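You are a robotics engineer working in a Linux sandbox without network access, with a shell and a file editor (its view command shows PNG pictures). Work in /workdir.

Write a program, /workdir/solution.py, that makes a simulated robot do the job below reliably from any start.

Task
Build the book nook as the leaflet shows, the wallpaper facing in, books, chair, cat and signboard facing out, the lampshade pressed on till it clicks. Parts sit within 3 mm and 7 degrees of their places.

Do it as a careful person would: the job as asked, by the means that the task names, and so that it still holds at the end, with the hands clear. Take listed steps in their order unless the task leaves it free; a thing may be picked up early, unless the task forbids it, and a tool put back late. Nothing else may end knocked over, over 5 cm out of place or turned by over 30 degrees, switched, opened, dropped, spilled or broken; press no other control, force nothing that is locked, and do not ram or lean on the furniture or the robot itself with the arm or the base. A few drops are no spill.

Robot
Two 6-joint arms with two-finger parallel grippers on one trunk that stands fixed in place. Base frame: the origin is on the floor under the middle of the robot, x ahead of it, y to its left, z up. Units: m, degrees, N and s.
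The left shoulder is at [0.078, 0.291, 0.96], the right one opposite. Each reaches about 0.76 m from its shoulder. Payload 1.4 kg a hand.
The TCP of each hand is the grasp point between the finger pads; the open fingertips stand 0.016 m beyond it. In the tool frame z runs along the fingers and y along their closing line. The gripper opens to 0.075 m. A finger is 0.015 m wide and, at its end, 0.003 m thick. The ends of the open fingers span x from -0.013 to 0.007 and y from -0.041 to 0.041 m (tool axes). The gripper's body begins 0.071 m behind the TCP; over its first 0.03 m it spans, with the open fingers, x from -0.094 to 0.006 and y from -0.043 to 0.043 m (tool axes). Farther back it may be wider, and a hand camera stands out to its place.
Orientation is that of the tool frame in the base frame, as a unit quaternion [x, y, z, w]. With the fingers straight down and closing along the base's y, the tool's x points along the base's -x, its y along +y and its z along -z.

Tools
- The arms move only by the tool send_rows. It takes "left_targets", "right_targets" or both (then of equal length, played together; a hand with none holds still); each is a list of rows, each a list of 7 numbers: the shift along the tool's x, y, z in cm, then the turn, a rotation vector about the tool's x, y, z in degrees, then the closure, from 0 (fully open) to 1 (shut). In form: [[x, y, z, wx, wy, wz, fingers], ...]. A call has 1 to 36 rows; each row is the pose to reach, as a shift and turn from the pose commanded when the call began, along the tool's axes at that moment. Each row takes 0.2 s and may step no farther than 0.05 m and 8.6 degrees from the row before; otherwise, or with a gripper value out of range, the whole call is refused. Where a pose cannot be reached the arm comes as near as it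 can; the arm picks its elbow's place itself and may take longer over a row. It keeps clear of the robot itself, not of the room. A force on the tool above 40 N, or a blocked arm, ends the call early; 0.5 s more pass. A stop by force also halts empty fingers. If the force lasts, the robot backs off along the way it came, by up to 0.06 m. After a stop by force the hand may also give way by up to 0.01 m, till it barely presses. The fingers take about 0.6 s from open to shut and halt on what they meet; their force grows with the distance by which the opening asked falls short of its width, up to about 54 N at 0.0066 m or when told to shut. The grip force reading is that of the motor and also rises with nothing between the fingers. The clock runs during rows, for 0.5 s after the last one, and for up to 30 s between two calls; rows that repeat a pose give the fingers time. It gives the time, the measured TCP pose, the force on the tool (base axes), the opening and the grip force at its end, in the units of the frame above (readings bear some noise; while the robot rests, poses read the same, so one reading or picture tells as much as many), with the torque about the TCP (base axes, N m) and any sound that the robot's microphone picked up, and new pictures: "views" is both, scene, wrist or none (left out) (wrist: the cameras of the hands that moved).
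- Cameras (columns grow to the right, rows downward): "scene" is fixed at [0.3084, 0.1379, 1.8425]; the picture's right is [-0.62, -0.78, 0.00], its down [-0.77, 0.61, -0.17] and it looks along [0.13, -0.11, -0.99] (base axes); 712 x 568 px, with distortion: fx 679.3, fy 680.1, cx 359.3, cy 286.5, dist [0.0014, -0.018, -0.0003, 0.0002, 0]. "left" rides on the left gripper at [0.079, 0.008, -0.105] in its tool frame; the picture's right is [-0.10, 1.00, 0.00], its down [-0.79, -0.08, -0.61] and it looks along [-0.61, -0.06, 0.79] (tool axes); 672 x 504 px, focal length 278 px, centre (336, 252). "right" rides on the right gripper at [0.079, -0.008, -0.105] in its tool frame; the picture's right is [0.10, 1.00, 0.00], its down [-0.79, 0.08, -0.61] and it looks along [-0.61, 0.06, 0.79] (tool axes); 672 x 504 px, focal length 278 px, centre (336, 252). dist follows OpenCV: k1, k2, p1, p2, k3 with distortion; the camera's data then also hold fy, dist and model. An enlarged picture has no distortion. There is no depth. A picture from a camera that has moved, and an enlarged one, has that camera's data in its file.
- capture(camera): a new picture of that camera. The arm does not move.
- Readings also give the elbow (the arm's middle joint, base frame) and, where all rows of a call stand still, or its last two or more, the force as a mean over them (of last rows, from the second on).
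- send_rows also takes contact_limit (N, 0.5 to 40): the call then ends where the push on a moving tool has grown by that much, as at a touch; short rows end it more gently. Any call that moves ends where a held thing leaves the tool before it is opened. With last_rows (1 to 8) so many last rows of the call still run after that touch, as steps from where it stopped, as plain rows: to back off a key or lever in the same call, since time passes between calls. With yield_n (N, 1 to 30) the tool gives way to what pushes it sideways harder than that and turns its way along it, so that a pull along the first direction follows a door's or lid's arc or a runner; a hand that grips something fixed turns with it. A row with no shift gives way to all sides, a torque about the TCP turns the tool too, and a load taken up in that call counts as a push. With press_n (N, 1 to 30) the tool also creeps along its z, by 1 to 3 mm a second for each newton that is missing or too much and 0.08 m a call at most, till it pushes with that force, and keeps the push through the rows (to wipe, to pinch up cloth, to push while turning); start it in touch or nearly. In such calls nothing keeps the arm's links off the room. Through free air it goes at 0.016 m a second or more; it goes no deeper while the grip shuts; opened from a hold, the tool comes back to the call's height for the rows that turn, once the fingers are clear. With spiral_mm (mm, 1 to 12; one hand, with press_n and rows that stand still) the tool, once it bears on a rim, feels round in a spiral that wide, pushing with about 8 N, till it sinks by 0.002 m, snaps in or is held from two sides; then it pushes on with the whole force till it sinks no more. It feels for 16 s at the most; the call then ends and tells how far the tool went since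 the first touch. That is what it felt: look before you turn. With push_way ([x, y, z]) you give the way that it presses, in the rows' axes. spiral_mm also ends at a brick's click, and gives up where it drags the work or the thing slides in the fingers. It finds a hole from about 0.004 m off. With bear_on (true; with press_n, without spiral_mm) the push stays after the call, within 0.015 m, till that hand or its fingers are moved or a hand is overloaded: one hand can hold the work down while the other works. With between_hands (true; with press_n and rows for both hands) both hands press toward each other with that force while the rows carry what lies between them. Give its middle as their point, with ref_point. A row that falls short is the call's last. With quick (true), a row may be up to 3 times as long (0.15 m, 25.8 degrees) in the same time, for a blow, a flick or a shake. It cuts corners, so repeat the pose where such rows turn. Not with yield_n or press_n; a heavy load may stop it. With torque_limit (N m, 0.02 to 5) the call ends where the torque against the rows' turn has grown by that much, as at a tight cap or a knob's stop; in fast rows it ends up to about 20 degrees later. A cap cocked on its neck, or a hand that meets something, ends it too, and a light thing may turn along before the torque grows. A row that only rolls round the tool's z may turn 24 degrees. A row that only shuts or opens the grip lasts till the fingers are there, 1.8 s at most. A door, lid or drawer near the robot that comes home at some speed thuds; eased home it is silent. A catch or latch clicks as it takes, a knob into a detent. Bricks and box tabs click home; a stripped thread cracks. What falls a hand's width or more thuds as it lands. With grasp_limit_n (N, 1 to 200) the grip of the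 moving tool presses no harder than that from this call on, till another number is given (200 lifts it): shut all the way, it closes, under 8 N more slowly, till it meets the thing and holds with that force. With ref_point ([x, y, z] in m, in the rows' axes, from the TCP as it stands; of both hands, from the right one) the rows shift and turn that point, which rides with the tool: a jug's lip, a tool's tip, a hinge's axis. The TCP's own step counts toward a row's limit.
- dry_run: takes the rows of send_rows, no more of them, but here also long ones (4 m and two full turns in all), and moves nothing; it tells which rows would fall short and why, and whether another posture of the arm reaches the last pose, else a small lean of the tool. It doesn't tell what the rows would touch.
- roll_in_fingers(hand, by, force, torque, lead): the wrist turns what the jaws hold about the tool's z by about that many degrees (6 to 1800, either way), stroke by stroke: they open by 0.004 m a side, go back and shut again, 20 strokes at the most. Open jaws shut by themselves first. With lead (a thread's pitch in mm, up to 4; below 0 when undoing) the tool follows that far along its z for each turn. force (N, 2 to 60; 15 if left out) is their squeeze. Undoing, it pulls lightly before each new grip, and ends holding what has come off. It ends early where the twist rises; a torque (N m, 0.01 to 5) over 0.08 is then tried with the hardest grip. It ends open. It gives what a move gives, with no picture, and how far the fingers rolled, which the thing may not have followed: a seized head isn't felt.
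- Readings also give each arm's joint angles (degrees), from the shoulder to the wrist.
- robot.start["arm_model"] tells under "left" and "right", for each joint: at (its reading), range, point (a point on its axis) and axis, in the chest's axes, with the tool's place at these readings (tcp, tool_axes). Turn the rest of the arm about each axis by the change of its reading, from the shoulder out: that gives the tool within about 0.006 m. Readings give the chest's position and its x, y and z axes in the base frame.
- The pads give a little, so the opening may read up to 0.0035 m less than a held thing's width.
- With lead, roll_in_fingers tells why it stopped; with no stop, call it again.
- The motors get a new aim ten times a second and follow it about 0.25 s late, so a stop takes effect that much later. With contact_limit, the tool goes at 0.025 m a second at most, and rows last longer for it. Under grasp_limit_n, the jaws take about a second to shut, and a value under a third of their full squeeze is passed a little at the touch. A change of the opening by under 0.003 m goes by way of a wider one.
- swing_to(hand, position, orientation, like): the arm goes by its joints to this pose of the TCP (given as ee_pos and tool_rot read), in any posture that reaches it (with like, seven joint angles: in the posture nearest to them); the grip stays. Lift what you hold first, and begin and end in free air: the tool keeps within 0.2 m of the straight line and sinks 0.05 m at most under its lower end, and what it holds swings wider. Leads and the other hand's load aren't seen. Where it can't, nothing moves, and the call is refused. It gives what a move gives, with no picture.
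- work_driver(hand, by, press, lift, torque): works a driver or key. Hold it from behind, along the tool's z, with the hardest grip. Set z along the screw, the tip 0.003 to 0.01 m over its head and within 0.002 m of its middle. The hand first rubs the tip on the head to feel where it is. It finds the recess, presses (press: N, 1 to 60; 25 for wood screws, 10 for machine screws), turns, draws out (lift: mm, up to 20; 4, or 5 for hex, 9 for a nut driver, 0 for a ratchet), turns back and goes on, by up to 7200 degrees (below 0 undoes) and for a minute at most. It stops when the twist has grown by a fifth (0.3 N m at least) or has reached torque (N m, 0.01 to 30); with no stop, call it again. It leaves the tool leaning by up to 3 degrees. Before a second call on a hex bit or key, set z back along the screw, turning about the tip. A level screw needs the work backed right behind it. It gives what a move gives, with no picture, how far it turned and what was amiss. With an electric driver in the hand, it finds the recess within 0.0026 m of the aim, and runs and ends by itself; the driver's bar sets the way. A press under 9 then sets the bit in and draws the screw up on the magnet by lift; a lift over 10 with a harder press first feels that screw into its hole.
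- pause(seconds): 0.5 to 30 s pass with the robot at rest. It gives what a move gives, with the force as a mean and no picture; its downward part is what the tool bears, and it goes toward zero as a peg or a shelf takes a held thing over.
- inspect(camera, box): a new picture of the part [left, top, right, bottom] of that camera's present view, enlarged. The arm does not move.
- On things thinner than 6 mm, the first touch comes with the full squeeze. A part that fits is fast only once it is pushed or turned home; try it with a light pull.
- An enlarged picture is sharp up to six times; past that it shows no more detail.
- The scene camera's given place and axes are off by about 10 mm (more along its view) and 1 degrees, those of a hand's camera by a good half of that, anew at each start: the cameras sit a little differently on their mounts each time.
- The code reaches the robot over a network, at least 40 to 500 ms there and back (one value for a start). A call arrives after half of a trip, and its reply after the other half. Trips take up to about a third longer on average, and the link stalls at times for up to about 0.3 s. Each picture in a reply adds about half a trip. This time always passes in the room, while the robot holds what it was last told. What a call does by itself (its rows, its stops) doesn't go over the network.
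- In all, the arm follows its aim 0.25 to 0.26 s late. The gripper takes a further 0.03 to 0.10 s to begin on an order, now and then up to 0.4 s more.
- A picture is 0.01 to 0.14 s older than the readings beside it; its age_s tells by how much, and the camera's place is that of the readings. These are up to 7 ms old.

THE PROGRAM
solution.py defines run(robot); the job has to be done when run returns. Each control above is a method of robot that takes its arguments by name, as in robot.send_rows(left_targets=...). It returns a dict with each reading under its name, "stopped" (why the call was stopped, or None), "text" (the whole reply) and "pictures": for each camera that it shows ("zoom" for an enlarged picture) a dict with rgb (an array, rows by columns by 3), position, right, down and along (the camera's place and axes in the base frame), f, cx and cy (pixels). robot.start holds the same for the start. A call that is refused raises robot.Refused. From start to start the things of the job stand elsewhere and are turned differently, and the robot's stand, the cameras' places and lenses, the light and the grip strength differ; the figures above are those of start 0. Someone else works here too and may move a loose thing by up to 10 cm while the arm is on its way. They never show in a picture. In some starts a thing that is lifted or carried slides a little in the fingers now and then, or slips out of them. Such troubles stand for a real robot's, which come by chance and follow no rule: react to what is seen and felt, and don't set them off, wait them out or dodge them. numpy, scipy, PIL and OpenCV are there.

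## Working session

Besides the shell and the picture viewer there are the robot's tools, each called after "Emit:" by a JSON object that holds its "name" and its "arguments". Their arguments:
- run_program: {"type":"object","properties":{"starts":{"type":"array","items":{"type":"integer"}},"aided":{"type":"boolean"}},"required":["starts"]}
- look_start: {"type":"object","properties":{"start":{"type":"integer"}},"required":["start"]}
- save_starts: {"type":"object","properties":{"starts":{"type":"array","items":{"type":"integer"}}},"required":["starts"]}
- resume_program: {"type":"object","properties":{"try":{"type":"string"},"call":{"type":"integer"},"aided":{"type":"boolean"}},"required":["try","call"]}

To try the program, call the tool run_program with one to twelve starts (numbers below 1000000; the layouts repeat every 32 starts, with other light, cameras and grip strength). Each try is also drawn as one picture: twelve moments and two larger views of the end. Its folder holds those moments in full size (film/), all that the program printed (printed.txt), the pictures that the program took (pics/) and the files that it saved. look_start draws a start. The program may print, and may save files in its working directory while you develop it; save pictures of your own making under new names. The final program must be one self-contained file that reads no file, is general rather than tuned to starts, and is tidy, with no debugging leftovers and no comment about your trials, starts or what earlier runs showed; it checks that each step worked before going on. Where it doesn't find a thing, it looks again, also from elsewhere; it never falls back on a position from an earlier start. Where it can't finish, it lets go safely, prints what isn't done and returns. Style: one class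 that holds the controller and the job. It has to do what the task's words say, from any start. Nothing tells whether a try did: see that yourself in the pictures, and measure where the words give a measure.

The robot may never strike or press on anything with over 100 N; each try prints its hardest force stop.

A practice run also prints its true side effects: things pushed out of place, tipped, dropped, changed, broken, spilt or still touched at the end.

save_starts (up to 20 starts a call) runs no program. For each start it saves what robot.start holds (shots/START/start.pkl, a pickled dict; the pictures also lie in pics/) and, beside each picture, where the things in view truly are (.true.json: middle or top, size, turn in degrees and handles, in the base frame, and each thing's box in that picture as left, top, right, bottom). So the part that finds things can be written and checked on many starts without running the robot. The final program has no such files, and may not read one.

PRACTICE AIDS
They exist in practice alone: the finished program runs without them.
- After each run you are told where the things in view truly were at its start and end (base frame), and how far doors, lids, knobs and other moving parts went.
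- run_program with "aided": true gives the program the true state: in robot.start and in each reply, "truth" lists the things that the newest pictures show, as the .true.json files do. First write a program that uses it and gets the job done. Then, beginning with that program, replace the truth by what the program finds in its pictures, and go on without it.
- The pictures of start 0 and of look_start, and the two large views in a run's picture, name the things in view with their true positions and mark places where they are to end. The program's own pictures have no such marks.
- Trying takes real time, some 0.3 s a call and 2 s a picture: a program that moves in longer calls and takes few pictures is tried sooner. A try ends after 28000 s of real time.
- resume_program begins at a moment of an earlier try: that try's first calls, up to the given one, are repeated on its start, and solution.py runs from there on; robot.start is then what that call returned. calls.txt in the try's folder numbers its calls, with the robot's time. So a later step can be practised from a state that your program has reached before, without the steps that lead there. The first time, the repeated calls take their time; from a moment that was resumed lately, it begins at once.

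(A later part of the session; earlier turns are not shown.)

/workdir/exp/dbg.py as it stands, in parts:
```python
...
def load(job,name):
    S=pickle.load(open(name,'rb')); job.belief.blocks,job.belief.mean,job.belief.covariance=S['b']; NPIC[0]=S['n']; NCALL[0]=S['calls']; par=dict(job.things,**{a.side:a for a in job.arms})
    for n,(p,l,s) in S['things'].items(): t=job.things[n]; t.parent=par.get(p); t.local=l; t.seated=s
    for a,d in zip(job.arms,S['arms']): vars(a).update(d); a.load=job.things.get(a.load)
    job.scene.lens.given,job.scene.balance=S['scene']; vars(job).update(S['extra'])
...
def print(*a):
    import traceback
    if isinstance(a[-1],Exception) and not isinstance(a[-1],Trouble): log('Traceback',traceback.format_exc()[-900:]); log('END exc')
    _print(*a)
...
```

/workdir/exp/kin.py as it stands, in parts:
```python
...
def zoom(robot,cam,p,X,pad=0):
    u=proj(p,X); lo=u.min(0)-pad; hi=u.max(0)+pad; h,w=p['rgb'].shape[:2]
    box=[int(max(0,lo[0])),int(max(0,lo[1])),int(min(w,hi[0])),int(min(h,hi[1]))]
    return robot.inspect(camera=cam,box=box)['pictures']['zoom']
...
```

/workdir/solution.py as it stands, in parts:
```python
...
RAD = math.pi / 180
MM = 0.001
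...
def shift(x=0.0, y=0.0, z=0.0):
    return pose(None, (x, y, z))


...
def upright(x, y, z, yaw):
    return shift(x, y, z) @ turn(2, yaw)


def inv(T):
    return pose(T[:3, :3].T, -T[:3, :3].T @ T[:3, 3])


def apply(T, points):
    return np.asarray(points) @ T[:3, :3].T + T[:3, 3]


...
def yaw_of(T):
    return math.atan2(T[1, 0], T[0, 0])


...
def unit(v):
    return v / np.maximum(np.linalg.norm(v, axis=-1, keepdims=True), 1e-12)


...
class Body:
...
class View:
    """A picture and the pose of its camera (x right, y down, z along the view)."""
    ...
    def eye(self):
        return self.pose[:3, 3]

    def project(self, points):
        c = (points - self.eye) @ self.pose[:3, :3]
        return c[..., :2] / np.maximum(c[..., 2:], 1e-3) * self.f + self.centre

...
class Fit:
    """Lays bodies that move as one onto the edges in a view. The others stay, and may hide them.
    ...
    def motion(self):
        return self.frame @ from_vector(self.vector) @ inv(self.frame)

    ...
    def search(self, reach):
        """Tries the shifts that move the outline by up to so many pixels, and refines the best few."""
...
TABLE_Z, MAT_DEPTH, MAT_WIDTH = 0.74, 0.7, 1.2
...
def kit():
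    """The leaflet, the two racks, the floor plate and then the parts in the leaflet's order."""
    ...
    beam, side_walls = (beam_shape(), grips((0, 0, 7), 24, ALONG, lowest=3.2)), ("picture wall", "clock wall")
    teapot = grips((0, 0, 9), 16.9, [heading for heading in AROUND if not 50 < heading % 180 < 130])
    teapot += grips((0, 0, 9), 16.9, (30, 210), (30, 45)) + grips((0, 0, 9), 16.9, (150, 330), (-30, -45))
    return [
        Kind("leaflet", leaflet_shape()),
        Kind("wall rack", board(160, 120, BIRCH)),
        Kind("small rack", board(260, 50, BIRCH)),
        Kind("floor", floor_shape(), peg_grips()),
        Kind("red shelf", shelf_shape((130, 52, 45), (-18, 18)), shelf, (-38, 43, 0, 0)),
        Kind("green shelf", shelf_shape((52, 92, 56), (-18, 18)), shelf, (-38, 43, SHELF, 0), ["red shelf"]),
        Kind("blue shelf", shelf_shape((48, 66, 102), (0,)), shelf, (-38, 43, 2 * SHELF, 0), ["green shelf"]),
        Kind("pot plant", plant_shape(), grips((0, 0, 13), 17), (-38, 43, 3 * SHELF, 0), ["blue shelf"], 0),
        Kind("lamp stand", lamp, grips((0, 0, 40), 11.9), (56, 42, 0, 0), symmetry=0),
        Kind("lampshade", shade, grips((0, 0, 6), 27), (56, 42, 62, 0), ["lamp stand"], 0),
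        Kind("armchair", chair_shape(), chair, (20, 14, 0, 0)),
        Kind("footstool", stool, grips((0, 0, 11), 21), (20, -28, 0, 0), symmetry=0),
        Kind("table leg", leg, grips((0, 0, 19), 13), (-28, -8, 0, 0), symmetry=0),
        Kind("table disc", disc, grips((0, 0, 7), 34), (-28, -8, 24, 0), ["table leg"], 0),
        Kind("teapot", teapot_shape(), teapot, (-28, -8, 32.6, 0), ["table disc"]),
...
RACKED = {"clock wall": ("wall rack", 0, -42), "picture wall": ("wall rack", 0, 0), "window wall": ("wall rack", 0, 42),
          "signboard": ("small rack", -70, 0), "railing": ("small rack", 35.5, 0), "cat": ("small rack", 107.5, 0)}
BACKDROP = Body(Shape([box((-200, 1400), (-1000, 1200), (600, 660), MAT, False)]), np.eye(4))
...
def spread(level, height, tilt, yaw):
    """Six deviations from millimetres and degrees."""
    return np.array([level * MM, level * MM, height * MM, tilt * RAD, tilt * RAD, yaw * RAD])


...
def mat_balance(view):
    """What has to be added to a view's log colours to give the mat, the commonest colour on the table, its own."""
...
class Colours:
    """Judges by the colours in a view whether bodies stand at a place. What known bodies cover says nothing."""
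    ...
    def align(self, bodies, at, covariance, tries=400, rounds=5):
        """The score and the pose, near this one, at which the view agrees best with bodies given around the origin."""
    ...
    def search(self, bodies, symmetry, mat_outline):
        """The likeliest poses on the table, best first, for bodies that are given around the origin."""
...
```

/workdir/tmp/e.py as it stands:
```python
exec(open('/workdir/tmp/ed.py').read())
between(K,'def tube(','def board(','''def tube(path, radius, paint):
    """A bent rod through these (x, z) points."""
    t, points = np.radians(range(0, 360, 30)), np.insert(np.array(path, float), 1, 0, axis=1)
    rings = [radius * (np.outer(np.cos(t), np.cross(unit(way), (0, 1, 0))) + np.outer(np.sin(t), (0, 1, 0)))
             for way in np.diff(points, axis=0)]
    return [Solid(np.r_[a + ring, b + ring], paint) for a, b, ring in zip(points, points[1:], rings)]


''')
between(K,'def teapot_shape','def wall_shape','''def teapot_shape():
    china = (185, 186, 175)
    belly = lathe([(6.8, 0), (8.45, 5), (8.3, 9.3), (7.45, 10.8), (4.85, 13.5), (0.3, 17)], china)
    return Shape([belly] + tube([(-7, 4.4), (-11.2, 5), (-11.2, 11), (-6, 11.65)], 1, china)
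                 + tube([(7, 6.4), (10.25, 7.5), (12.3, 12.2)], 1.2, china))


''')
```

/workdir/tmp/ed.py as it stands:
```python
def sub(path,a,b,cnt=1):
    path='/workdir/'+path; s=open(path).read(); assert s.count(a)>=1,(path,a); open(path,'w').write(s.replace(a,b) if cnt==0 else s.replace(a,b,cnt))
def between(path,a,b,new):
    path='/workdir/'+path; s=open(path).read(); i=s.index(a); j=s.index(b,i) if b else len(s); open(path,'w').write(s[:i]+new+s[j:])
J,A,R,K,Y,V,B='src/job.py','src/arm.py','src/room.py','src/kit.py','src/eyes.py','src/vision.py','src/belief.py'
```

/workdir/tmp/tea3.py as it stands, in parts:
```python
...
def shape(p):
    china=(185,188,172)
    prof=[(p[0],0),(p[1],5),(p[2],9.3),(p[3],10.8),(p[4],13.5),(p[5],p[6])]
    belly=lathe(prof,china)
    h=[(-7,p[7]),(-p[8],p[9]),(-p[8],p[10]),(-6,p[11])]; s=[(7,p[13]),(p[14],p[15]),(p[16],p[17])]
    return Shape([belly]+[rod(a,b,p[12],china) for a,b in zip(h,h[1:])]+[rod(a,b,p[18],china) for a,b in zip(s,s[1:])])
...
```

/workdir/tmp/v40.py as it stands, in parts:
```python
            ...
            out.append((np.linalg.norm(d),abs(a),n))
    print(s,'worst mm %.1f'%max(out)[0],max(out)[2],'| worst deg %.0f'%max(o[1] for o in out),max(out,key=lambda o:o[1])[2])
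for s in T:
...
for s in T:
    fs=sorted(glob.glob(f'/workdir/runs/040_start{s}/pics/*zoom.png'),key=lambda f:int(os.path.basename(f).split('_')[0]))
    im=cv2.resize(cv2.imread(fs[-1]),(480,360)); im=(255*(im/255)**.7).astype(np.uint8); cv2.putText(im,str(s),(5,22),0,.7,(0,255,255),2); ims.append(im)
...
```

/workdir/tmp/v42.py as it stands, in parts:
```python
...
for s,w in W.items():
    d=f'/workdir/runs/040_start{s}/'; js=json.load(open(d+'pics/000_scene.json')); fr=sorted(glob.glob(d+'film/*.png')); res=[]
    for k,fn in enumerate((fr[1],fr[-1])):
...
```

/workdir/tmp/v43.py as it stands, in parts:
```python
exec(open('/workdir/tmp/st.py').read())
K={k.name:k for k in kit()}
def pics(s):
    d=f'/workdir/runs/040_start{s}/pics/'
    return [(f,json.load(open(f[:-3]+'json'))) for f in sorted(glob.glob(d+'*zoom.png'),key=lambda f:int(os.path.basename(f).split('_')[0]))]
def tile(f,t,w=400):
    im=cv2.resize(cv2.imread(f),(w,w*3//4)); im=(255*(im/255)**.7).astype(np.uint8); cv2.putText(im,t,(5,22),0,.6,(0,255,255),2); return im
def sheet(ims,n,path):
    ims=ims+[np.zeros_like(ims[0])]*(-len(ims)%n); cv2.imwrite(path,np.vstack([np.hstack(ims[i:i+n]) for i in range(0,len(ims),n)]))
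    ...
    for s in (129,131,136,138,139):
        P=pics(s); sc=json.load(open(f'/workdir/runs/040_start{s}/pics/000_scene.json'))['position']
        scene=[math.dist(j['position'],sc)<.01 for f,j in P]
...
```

View /workdir/tmp/b.png

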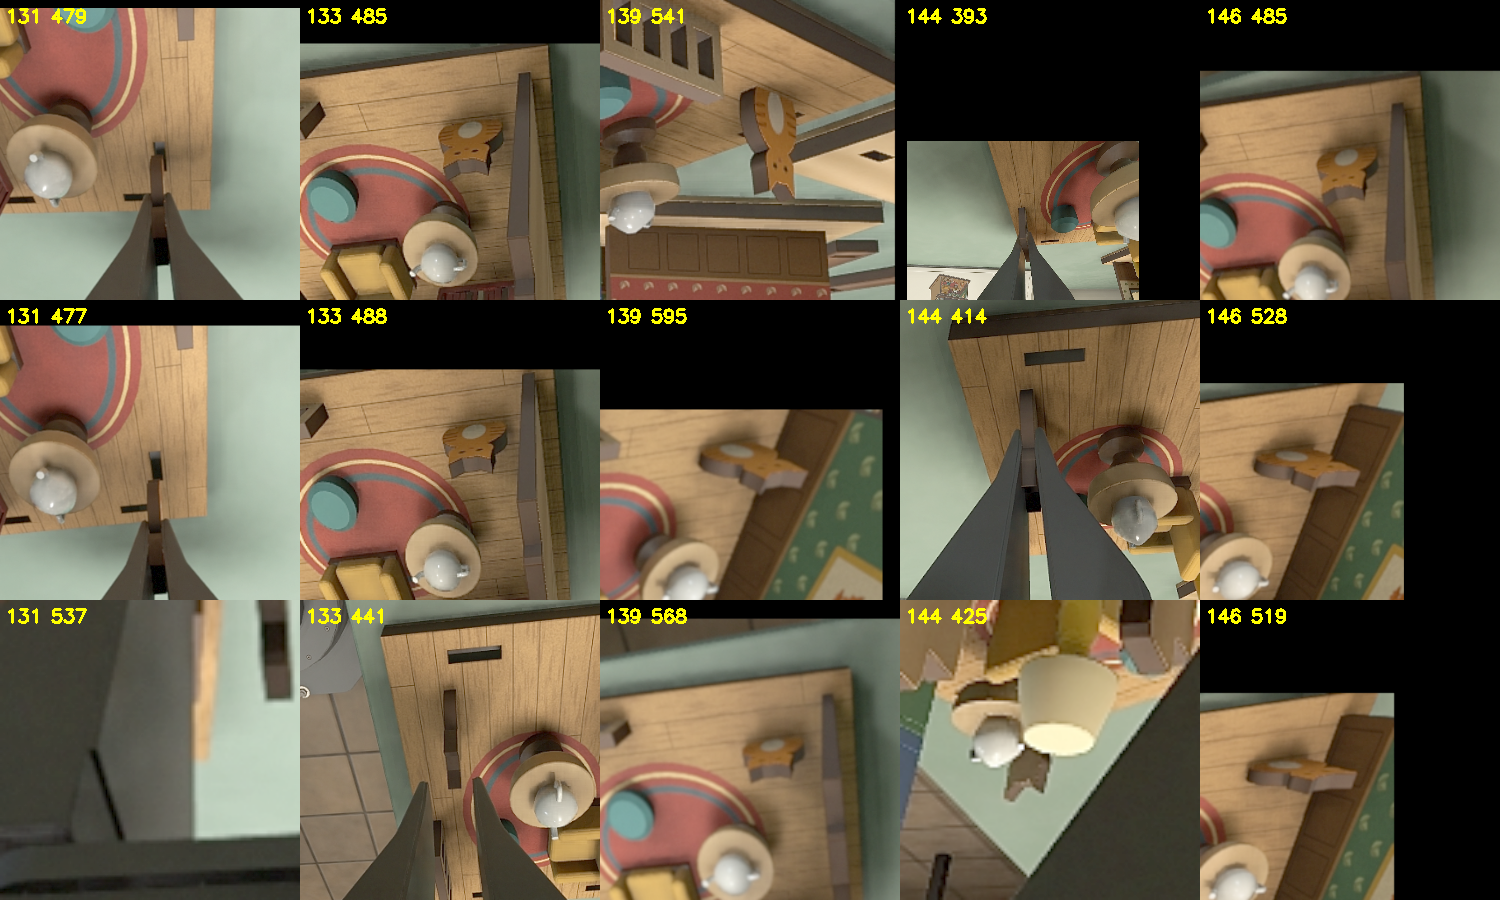

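```bash
cd /workdir; cat > tmp/v45.py <<'E'
exec(open('/workdir/tmp/v43.py').read().split("if __name__")[0])
P=[p for p in pics(131) if 485<int(os.path.basename(p[0])[:3])<580]
sheet([tile(f,os.path.basename(f)[:3],400) for f,j in P[::2]][:20],5,'/workdir/tmp/a.png')
E
python3 tmp/v45.py; grep -n -i "start [0-9]\|trial\|debug\|truth\|TODO\|earlier run\|open(\|pickle" solution.py; grep -n "^import\|^from\|^class \|print(" solution.py; awk 'length>130' solution.py | wc -l; head -20 solution.py
```

```text
1816:        here, todo, handles = self.floor.pose, [part for part in self.parts if not part.seated], self.handles()
1823:        totals[0], puts = 0, {part: np.maximum(*[self.seat_costs(part, shift(x * MM) @ sites, part is todo[0]) for x in (0, 10)])
1824:                              for part in todo}
1828:        takings = {part: self.hold_costs(part, part.pose, self.bodies([part] + movable)) for part in todo if part not in walls}
1839:                takes = self.hold_costs(part, part.pose, others) if part.parent or part is todo[0] else takings[part]
1841:                    takes = np.minimum(takes, DETOUR + (part is todo[0] and self.take_cost(part)))
1853:            return sum(max(self.choose_berth(wall, sites[k], 2, wall is todo[0])[0] - rough[wall][k], 0) for wall, *_ in batches)
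1856:        loose = [part for part in takings if not part.parent and (part.name in SIDED or part is todo[0])]
1:import contextlib
2:import functools
3:import itertools
4:import math
5:from types import SimpleNamespace
7:import cv2
8:import numpy as np
9:from scipy import ndimage
10:from scipy.spatial import ConvexHull
11:from scipy.spatial.transform import Rotation
107:class Solid:
157:class Shape:
180:class Body:
216:class View:
314:class Fit:
581:class Kind:
691:class Belief:
745:class Thing:
844:class Arm:
1023:class SceneCamera:
1101:class Colours:
1250:class Trouble(Exception):
1258:class Halt(Trouble):
1262:class BookNook:
1753:        outlines = [footprint(body) for body in self.lane(self.floor, site)]
1755:                for outline in [footprint(thing.body)] if math.dist(outline.mean(0), site[:2, 3]) < 0.45
2480:                print("Trouble:", trouble)
2491:                print("Trouble:", trouble)
2493:        print(f"Not done: {', '.join(left)}." if left else "The book nook is built.")
2500:            print("Trouble:", trouble)
2540:class Room:
2743:def footprint(*bodies):
0
import contextlib
import functools
import itertools
import math
from types import SimpleNamespace

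import cv2
import numpy as np
from scipy import ndimage
from scipy.spatial import ConvexHull
from scipy.spatial.transform import Rotation

RAD = math.pi / 180
MM = 0.001
UP = np.array([0.0, 0.0, 1.0])


def pose(rotation=None, position=(0, 0, 0)):
    T = np.eye(4)
    if rotation is not None:
```

View /workdir/tmp/a.png

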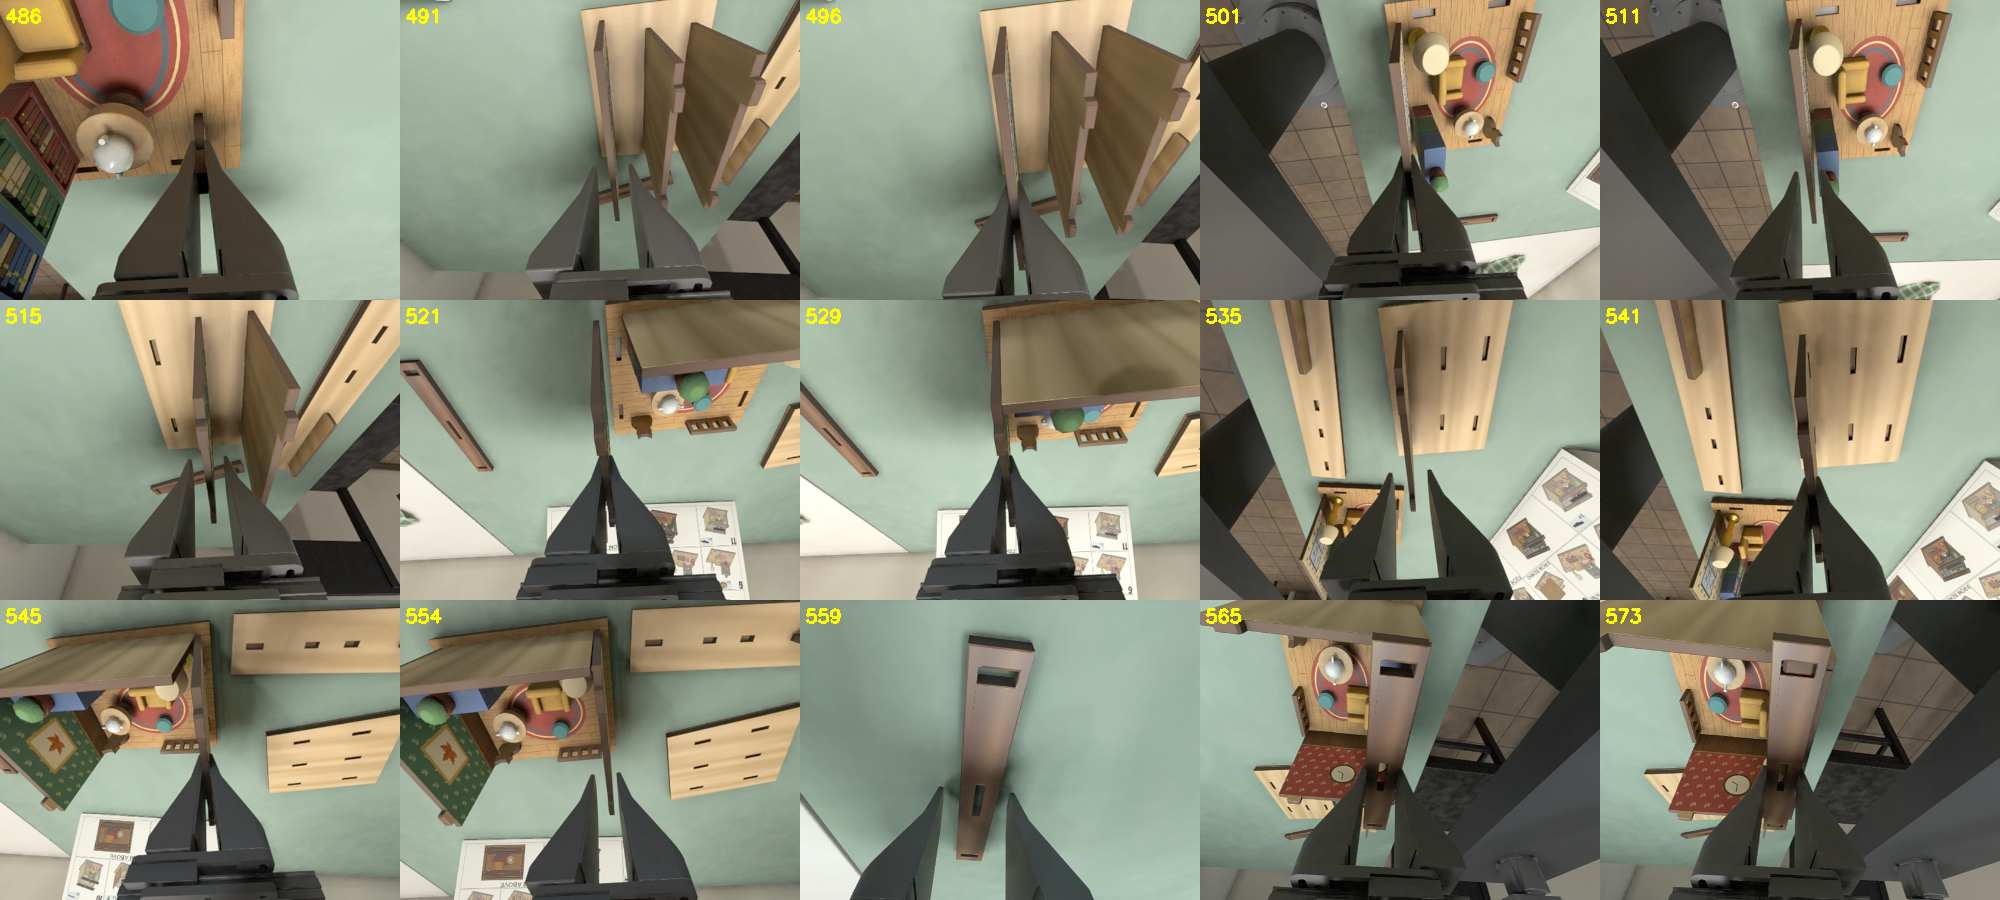

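```bash
cd /workdir; cat > mk.sh <<'E'
#!/bin/bash
cat src/{geom,vision,kit,belief,arm,room,eyes,job}.py $(for e in "$@"; do echo exp/$e.py; done) > solution.py; python3 -m py_compile solution.py; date
E
./mk.sh; python3 - <<'E'
import ast,collections,numpy as np
a,b=(ast.parse(open(f).read()).body for f in('sol_040.py','solution.py'))
print('same statements',sorted(map(ast.dump,a))==sorted(map(ast.dump,b)))
names=[n.name for n in b if hasattr(n,'name')]+[t.id for n in b if isinstance(n,ast.Assign) for x in n.targets for t in ast.walk(x) if isinstance(t,ast.Name)]
print('defined twice',[k for k,v in collections.Counter(names).items() if v>1])
A,B={},{}; exec(open('sol_040.py').read(),A); exec(open('solution.py').read(),B)
print('constants that differ',[k for k in A if k.isupper() and isinstance(A[k],(np.ndarray,float,int,tuple,list,dict)) and repr(A[k])!=repr(B[k])])
E
grep -n -B3 -A2 "^# -----" solution.py | grep -v "^--" | cut -c1-110 | head -60; tail -4 solution.py
```

```text
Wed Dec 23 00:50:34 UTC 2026
same statements True
defined twice []
constants that differ []
99-    return shift(*position) @ turn(2, heading) @ turn(1, math.pi - lean)
100-
101-
102:# ---------------------------------------------------------------- solids and pictures
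103-
104-UNKNOWN = (math.nan,) * 3
397-        return self
398-
399-
400:# ---------------------------------------------------------------- the kit, in mm; the front of a part is 
401-
402-TABLE_Z, MAT_DEPTH, MAT_WIDTH = 0.74, 0.7, 1.2
671-                         + [lathe([(102, 850), (102, 1250)], UNKNOWN, (60, y), 12, False) for y in (-300, 
672-
673-
674:# ---------------------------------------------------------------- what is known of the places
675-
676-def slight(T):
804-                 spread(2, 0.3, 0.05, 2 if self.kind.symmetry else 0.05))
805-
806-
807:# ---------------------------------------------------------------- the arms
808-
809-SHOULDER, UPPER, FOREARM, FOREARM_RISE, WRIST = 0.02, 0.264, 0.245, 0.06, 0.0737
1036-        return self.lens.given @ from_vector(self.belief["scene eye"])
1037-
1038-
1039:# ---------------------------------------------------------------- free room and ways through it
1040-
1041-MARGINS = np.array([1.5, 3, 5, 8, 12, 19, 30]) * MM
1284-    return max(gaps)
1285-
1286-
1287:# ---------------------------------------------------------------- looking
1288-
1289-def in_line(eye, targets, bodies):
1480-    return (pattern > 0.1) == (side < 0)
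1481-
1482-
1483:# ---------------------------------------------------------------- the job
1484-
1485-SEARCH_ORDER = ["floor", "wall rack", "leaflet", "small rack", "back beam", "front beam", "armchair", "bl


def run(robot):
    BookNook(robot).build()
```

Emit:
{"name": "run_program", "arguments": {"starts": [148,155]}}

```text
start 148: the program ran to its end; ended at 1088 s after 588 calls; force stops 0; side effects: none; picture: runs/041_start148/film.png
truly, at the start (base frame, m): model floor middle [0.514, 0.078, 0.75], turned -80.0 degrees; model bookshelf middle [0.575, -0.101, 0.757], turned -165.0 degrees; model bookshelf middle [0.451, -0.157, 0.757], turned 31.0 degrees; model bookshelf middle [0.416, -0.069, 0.757], turned 61.0 degrees; model armchair middle [0.688, -0.216, 0.761], turned 121.0 degrees; model pot plant middle [0.587, -0.255, 0.752], turned -43.0 degrees; model lamp stand middle [0.476, -0.054, 0.773], turned -5.0 degrees; model footstool middle [0.346, -0.077, 0.747], turned 106.0 degrees; model table leg middle [0.449, -0.271, 0.754], turned 125.0 degrees; model table disc middle [0.533, -0.197, 0.747], turned -15.0 degrees; model teapot middle [0.492, -0.29, 0.748], turned 24.0 degrees; model window wall middle [0.579, 0.276, 0.809], turned -127.0 degrees; model picture wall middle [0.545, 0.301, 0.813], turned -127.0 degrees; model clock wall middle [0.512, 0.327, 0.813], turned -127.0 degrees; model signboard middle [0.376, 0.398, 0.762], turned -86.0 degrees; model railing middle [0.383, 0.292, 0.762], turned -86.0 degrees
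truly, at the end (base frame, m): model floor middle [0.391, 0.068, 0.75], turned -80.0 degrees; model bookshelf middle [0.427, 0.113, 0.772], turned -80.0 degrees; model bookshelf middle [0.426, 0.113, 0.802], turned -80.0 degrees; model bookshelf middle [0.426, 0.113, 0.832], turned -80.0 degrees; model armchair middle [0.408, 0.051, 0.776], turned -80.0 degrees; model pot plant middle [0.425, 0.113, 0.857], turned 12.0 degrees; model lamp stand middle [0.442, 0.02, 0.788], turned 4.0 degrees; model footstool middle [0.367, 0.044, 0.762], turned 101.0 degrees; model table leg middle [0.378, 0.094, 0.769], turned -76.0 degrees; model table disc middle [0.378, 0.094, 0.786], turned 103.0 degrees; model teapot middle [0.377, 0.094, 0.796], turned -80.0 degrees; model window wall middle [0.45, 0.079, 0.81], turned -80.0 degrees; model picture wall middle [0.378, 0.142, 0.814], turned 10.0 degrees; model clock wall middle [0.404, -0.006, 0.815], turned -170.0 degrees; model signboard middle [0.346, 0.061, 0.892], turned -80.0 degrees; model railing middle [0.338, 0.021, 0.763], turned -80.0 degrees
Trouble: the fingers missed the table disc
The book nook is built.

start 155: the program ran to its end; ended at 1220 s after 615 calls; force stops 0; side effects: none; picture: runs/041_start155/film.png
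truly, at the start (base frame, m): model floor middle [0.531, 0.046, 0.75], turned -90.0 degrees; model bookshelf middle [0.405, -0.087, 0.757], turned 136.0 degrees; model bookshelf middle [0.337, -0.193, 0.757], turned 34.0 degrees; model bookshelf middle [0.639, 0.078, 0.757], turned 87.0 degrees; model armchair middle [0.507, -0.098, 0.761], turned 77.0 degrees; model pot plant middle [0.575, -0.18, 0.752], turned 2.0 degrees; model lamp stand middle [0.608, -0.124, 0.773], turned 180.0 degrees; model footstool middle [0.396, -0.151, 0.747], turned 52.0 degrees; model table leg middle [0.605, -0.327, 0.754], turned 137.0 degrees; model table disc middle [0.415, -0.249, 0.747], turned 70.0 degrees; model teapot middle [0.451, -0.306, 0.748], turned -126.0 degrees; model window wall middle [0.622, 0.265, 0.809], turned -87.0 degrees; model picture wall middle [0.58, 0.263, 0.813], turned -87.0 degrees; model clock wall middle [0.538, 0.26, 0.813], turned -87.0 degrees; model signboard middle [0.441, 0.415, 0.762], turned -110.0 degrees; model railing middle [0.405, 0.315, 0.762], turned -110.0 degrees
truly, at the end (base frame, m): model floor middle [0.372, 0.049, 0.75], turned 93.0 degrees; model bookshelf middle [0.331, 0.008, 0.772], turned 93.0 degrees; model bookshelf middle [0.33, 0.009, 0.802], turned 93.0 degrees; model bookshelf middle [0.33, 0.008, 0.832], turned 93.0 degrees; model armchair middle [0.357, 0.068, 0.776], turned 93.0 degrees; model pot plant middle [0.33, 0.008, 0.857], turned 4.0 degrees; model footstool middle [0.399, 0.07, 0.762], turned 24.0 degrees; model table leg middle [0.381, 0.021, 0.769], turned 20.0 degrees; model table disc middle [0.382, 0.021, 0.786], turned 42.0 degrees; model teapot middle [0.382, 0.021, 0.796], turned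 93.0 degrees; model window wall middle [0.312, 0.045, 0.81], turned 93.0 degrees; model picture wall middle [0.376, -0.026, 0.815], turned -177.0 degrees; model clock wall middle [0.369, 0.124, 0.814], turned 2.0 degrees; model signboard middle [0.418, 0.051, 0.892], turned 93.0 degrees; model railing middle [0.43, 0.09, 0.763], turned 93.0 degrees; model cat middle [0.42, 0.001, 0.771], turned 94.0 degrees
The book nook is built.
```

```bash
cd /workdir; cmp solution.py runs/041_start148/solution.py && echo "solution.py is the file that ran"
cat > tmp/v46.py <<'E'
exec(open('/workdir/tmp/st.py').read())
K={k.name:k for k in kit()}
N=['red shelf','green shelf','blue shelf','armchair','pot plant','lamp stand','footstool','table leg','table disc','teapot','window wall','picture wall','clock wall','signboard','railing','cat']
Z=dict(zip(N,(772,802,832,776,857,788,762,769,786,796,810,814,814,892,763,771)))
T={148:"391 68 -80|427 113 772 -80|426 113 802 -80|426 113 832 -80|408 51 776 -80|425 113 857 12|442 20 788 4|367 44 762 101|378 94 769 -76|378 94 786 103|377 94 796 -80|450 79 810 -80|378 142 814 10|404 -6 815 -170|346 61 892 -80|338 21 763 -80|",
155:"372 49 93|331 8 772 93|330 9 802 93|330 8 832 93|357 68 776 93|330 8 857 4||399 70 762 24|381 21 769 20|382 21 786 42|382 21 796 93|312 45 810 93|376 -26 815 -177|369 124 814 2|418 51 892 93|430 90 763 93|420 1 771 94"}
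W={148:(545,301,-127),155:(580,263,-87)}
rows=[]
for s,t in T.items():
    f,*ps=[np.array(x.split(),float) for x in t.split('|')]; F=upright(f[0]*MM,f[1]*MM,0,f[2]*RAD); out=[]
    for n,p in zip(N,ps):
        if len(p):
            S=F@K[n].seat; d=np.r_[p[:2]-S[:2,3]/MM,p[2]-Z[n]]; a=(p[3]-yaw_of(S)/RAD+180)%360-180 if K[n].symmetry==1 or 'shelf' in n else 0
            out.append((np.linalg.norm(d),abs(a),n))
    print(s,'worst mm %.1f'%max(out)[0],max(out)[2],'| worst deg %.0f'%max(o[1] for o in out))
    d=f'/workdir/runs/041_start{s}/'; js=json.load(open(d+'pics/000_scene.json')); fr=sorted(glob.glob(d+'film/*.png')); res=[]; w=W[s]
    for k in (0,1):
        best=None
        for fn in (fr[:4] if not k else fr[-1:]):
            rgb=cv2.resize(cv2.imread(fn)[:,69:570,::-1].copy(),(712,568),interpolation=cv2.INTER_CUBIC)
            v=View(dict(js,rgb=rgb)); v.balance=mat_balance(v)
            g=[Body(K['wall rack'].shape,np.eye(4))]+[Body(K[n].shape,shift(x*MM,y*MM)) for n,(rr,x,y) in RACKED.items() if rr=='wall rack' and not k]
            at=upright(w[0]*MM,w[1]*MM,TABLE_Z-K['wall rack'].shape.low[2],w[2]*RAD)
            sc,at=Colours(v,[]).align(g,at,np.diag(spread(25,.01,.01,20 if k else 1)**2),1600,9)
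            ft=Fit(v,[Body(b.shape,at@b.pose) for b in g],np.diag(spread(6,.01,.01,4)**2),[BACKDROP]).search(12)
            if best is None or sc>best[0]: best=(sc,ft.motion@at,ft.support,v)
        res.append(best)
    a,b=res; print('  rack',f"{1e3*math.dist(a[1][:2,3],b[1][:2,3]):.0f} mm {(yaw_of(inv(a[1])@b[1])/RAD+90)%180-90:.0f} deg; support {a[2]:.2f} {b[2]:.2f}")
    v=b[3]; im=v.rgb[:,:,::-1].astype(np.uint8).copy(); sh=K['wall rack'].shape
    top=np.array([(x,y,sh.high[2]) for x,y in ((sh.low[0],sh.low[1]),(sh.high[0],sh.low[1]),(sh.high[0],sh.high[1]),(sh.low[0],sh.high[1]))])
    for r,c in ((a,(255,255,0)),(b,(255,0,255))): cv2.polylines(im,[np.int32(v.project(apply(r[1],top))+.5)],True,c)
    fs=sorted(glob.glob(d+'pics/*zoom.png'),key=lambda f:int(os.path.basename(f).split('_')[0]))
    S=upright(f[0]*MM,f[1]*MM,0.755,f[2]*RAD)@K['cat'].seat; c=apply(S,(0,0,.02)); opts=[]
    for fn in fs[-40:-16]:
        j=json.load(open(fn[:-3]+'json')); e=np.array(j['position'])-c; x,y,z=(np.array(j[k])@-e for k in('right','down','along'))
        if z>0 and 10<j['cx']+j['f']*x/z<660 and 10<j['cy']+j['f']*y/z<490: opts.append((abs(unit(e)@S[:3,1])*min(j['f']/z,3000),fn))
    tiles=[im,cv2.imread(fs[-1]),cv2.imread(max(opts)[1] if opts else fs[-30])]
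    tiles=[(255*(cv2.resize(t,(620,470))/255)**.7).astype(np.uint8) for t in tiles]; cv2.putText(tiles[0],str(s),(5,24),0,.8,(0,255,255),2); rows.append(np.hstack(tiles))
cv2.imwrite('/workdir/tmp/a.png',np.vstack(rows))
E
timeout 200 python3 tmp/v46.py
```

```text
solution.py is the file that ran
148 worst mm 1.8 pot plant | worst deg 0
  rack 38 mm 24 deg; support 0.77 1.00
155 worst mm 1.3 pot plant | worst deg 1
  rack 39 mm -24 deg; support 0.89 1.00
```

View /workdir/tmp/a.png

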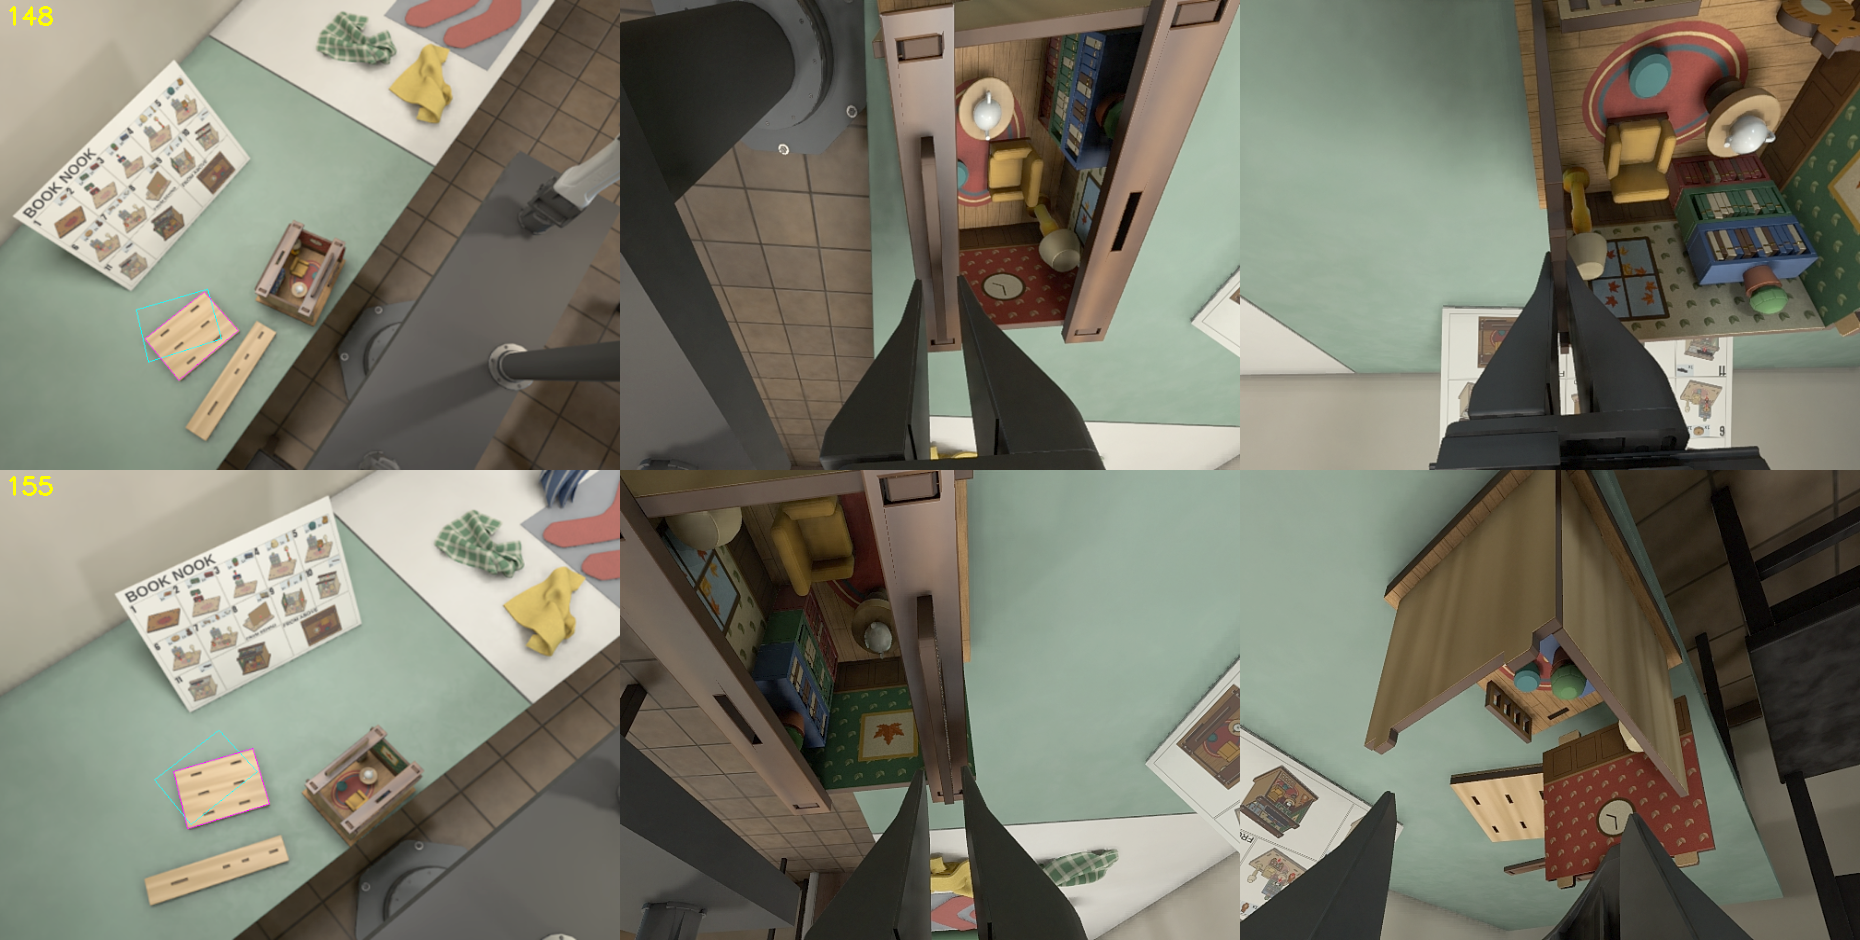

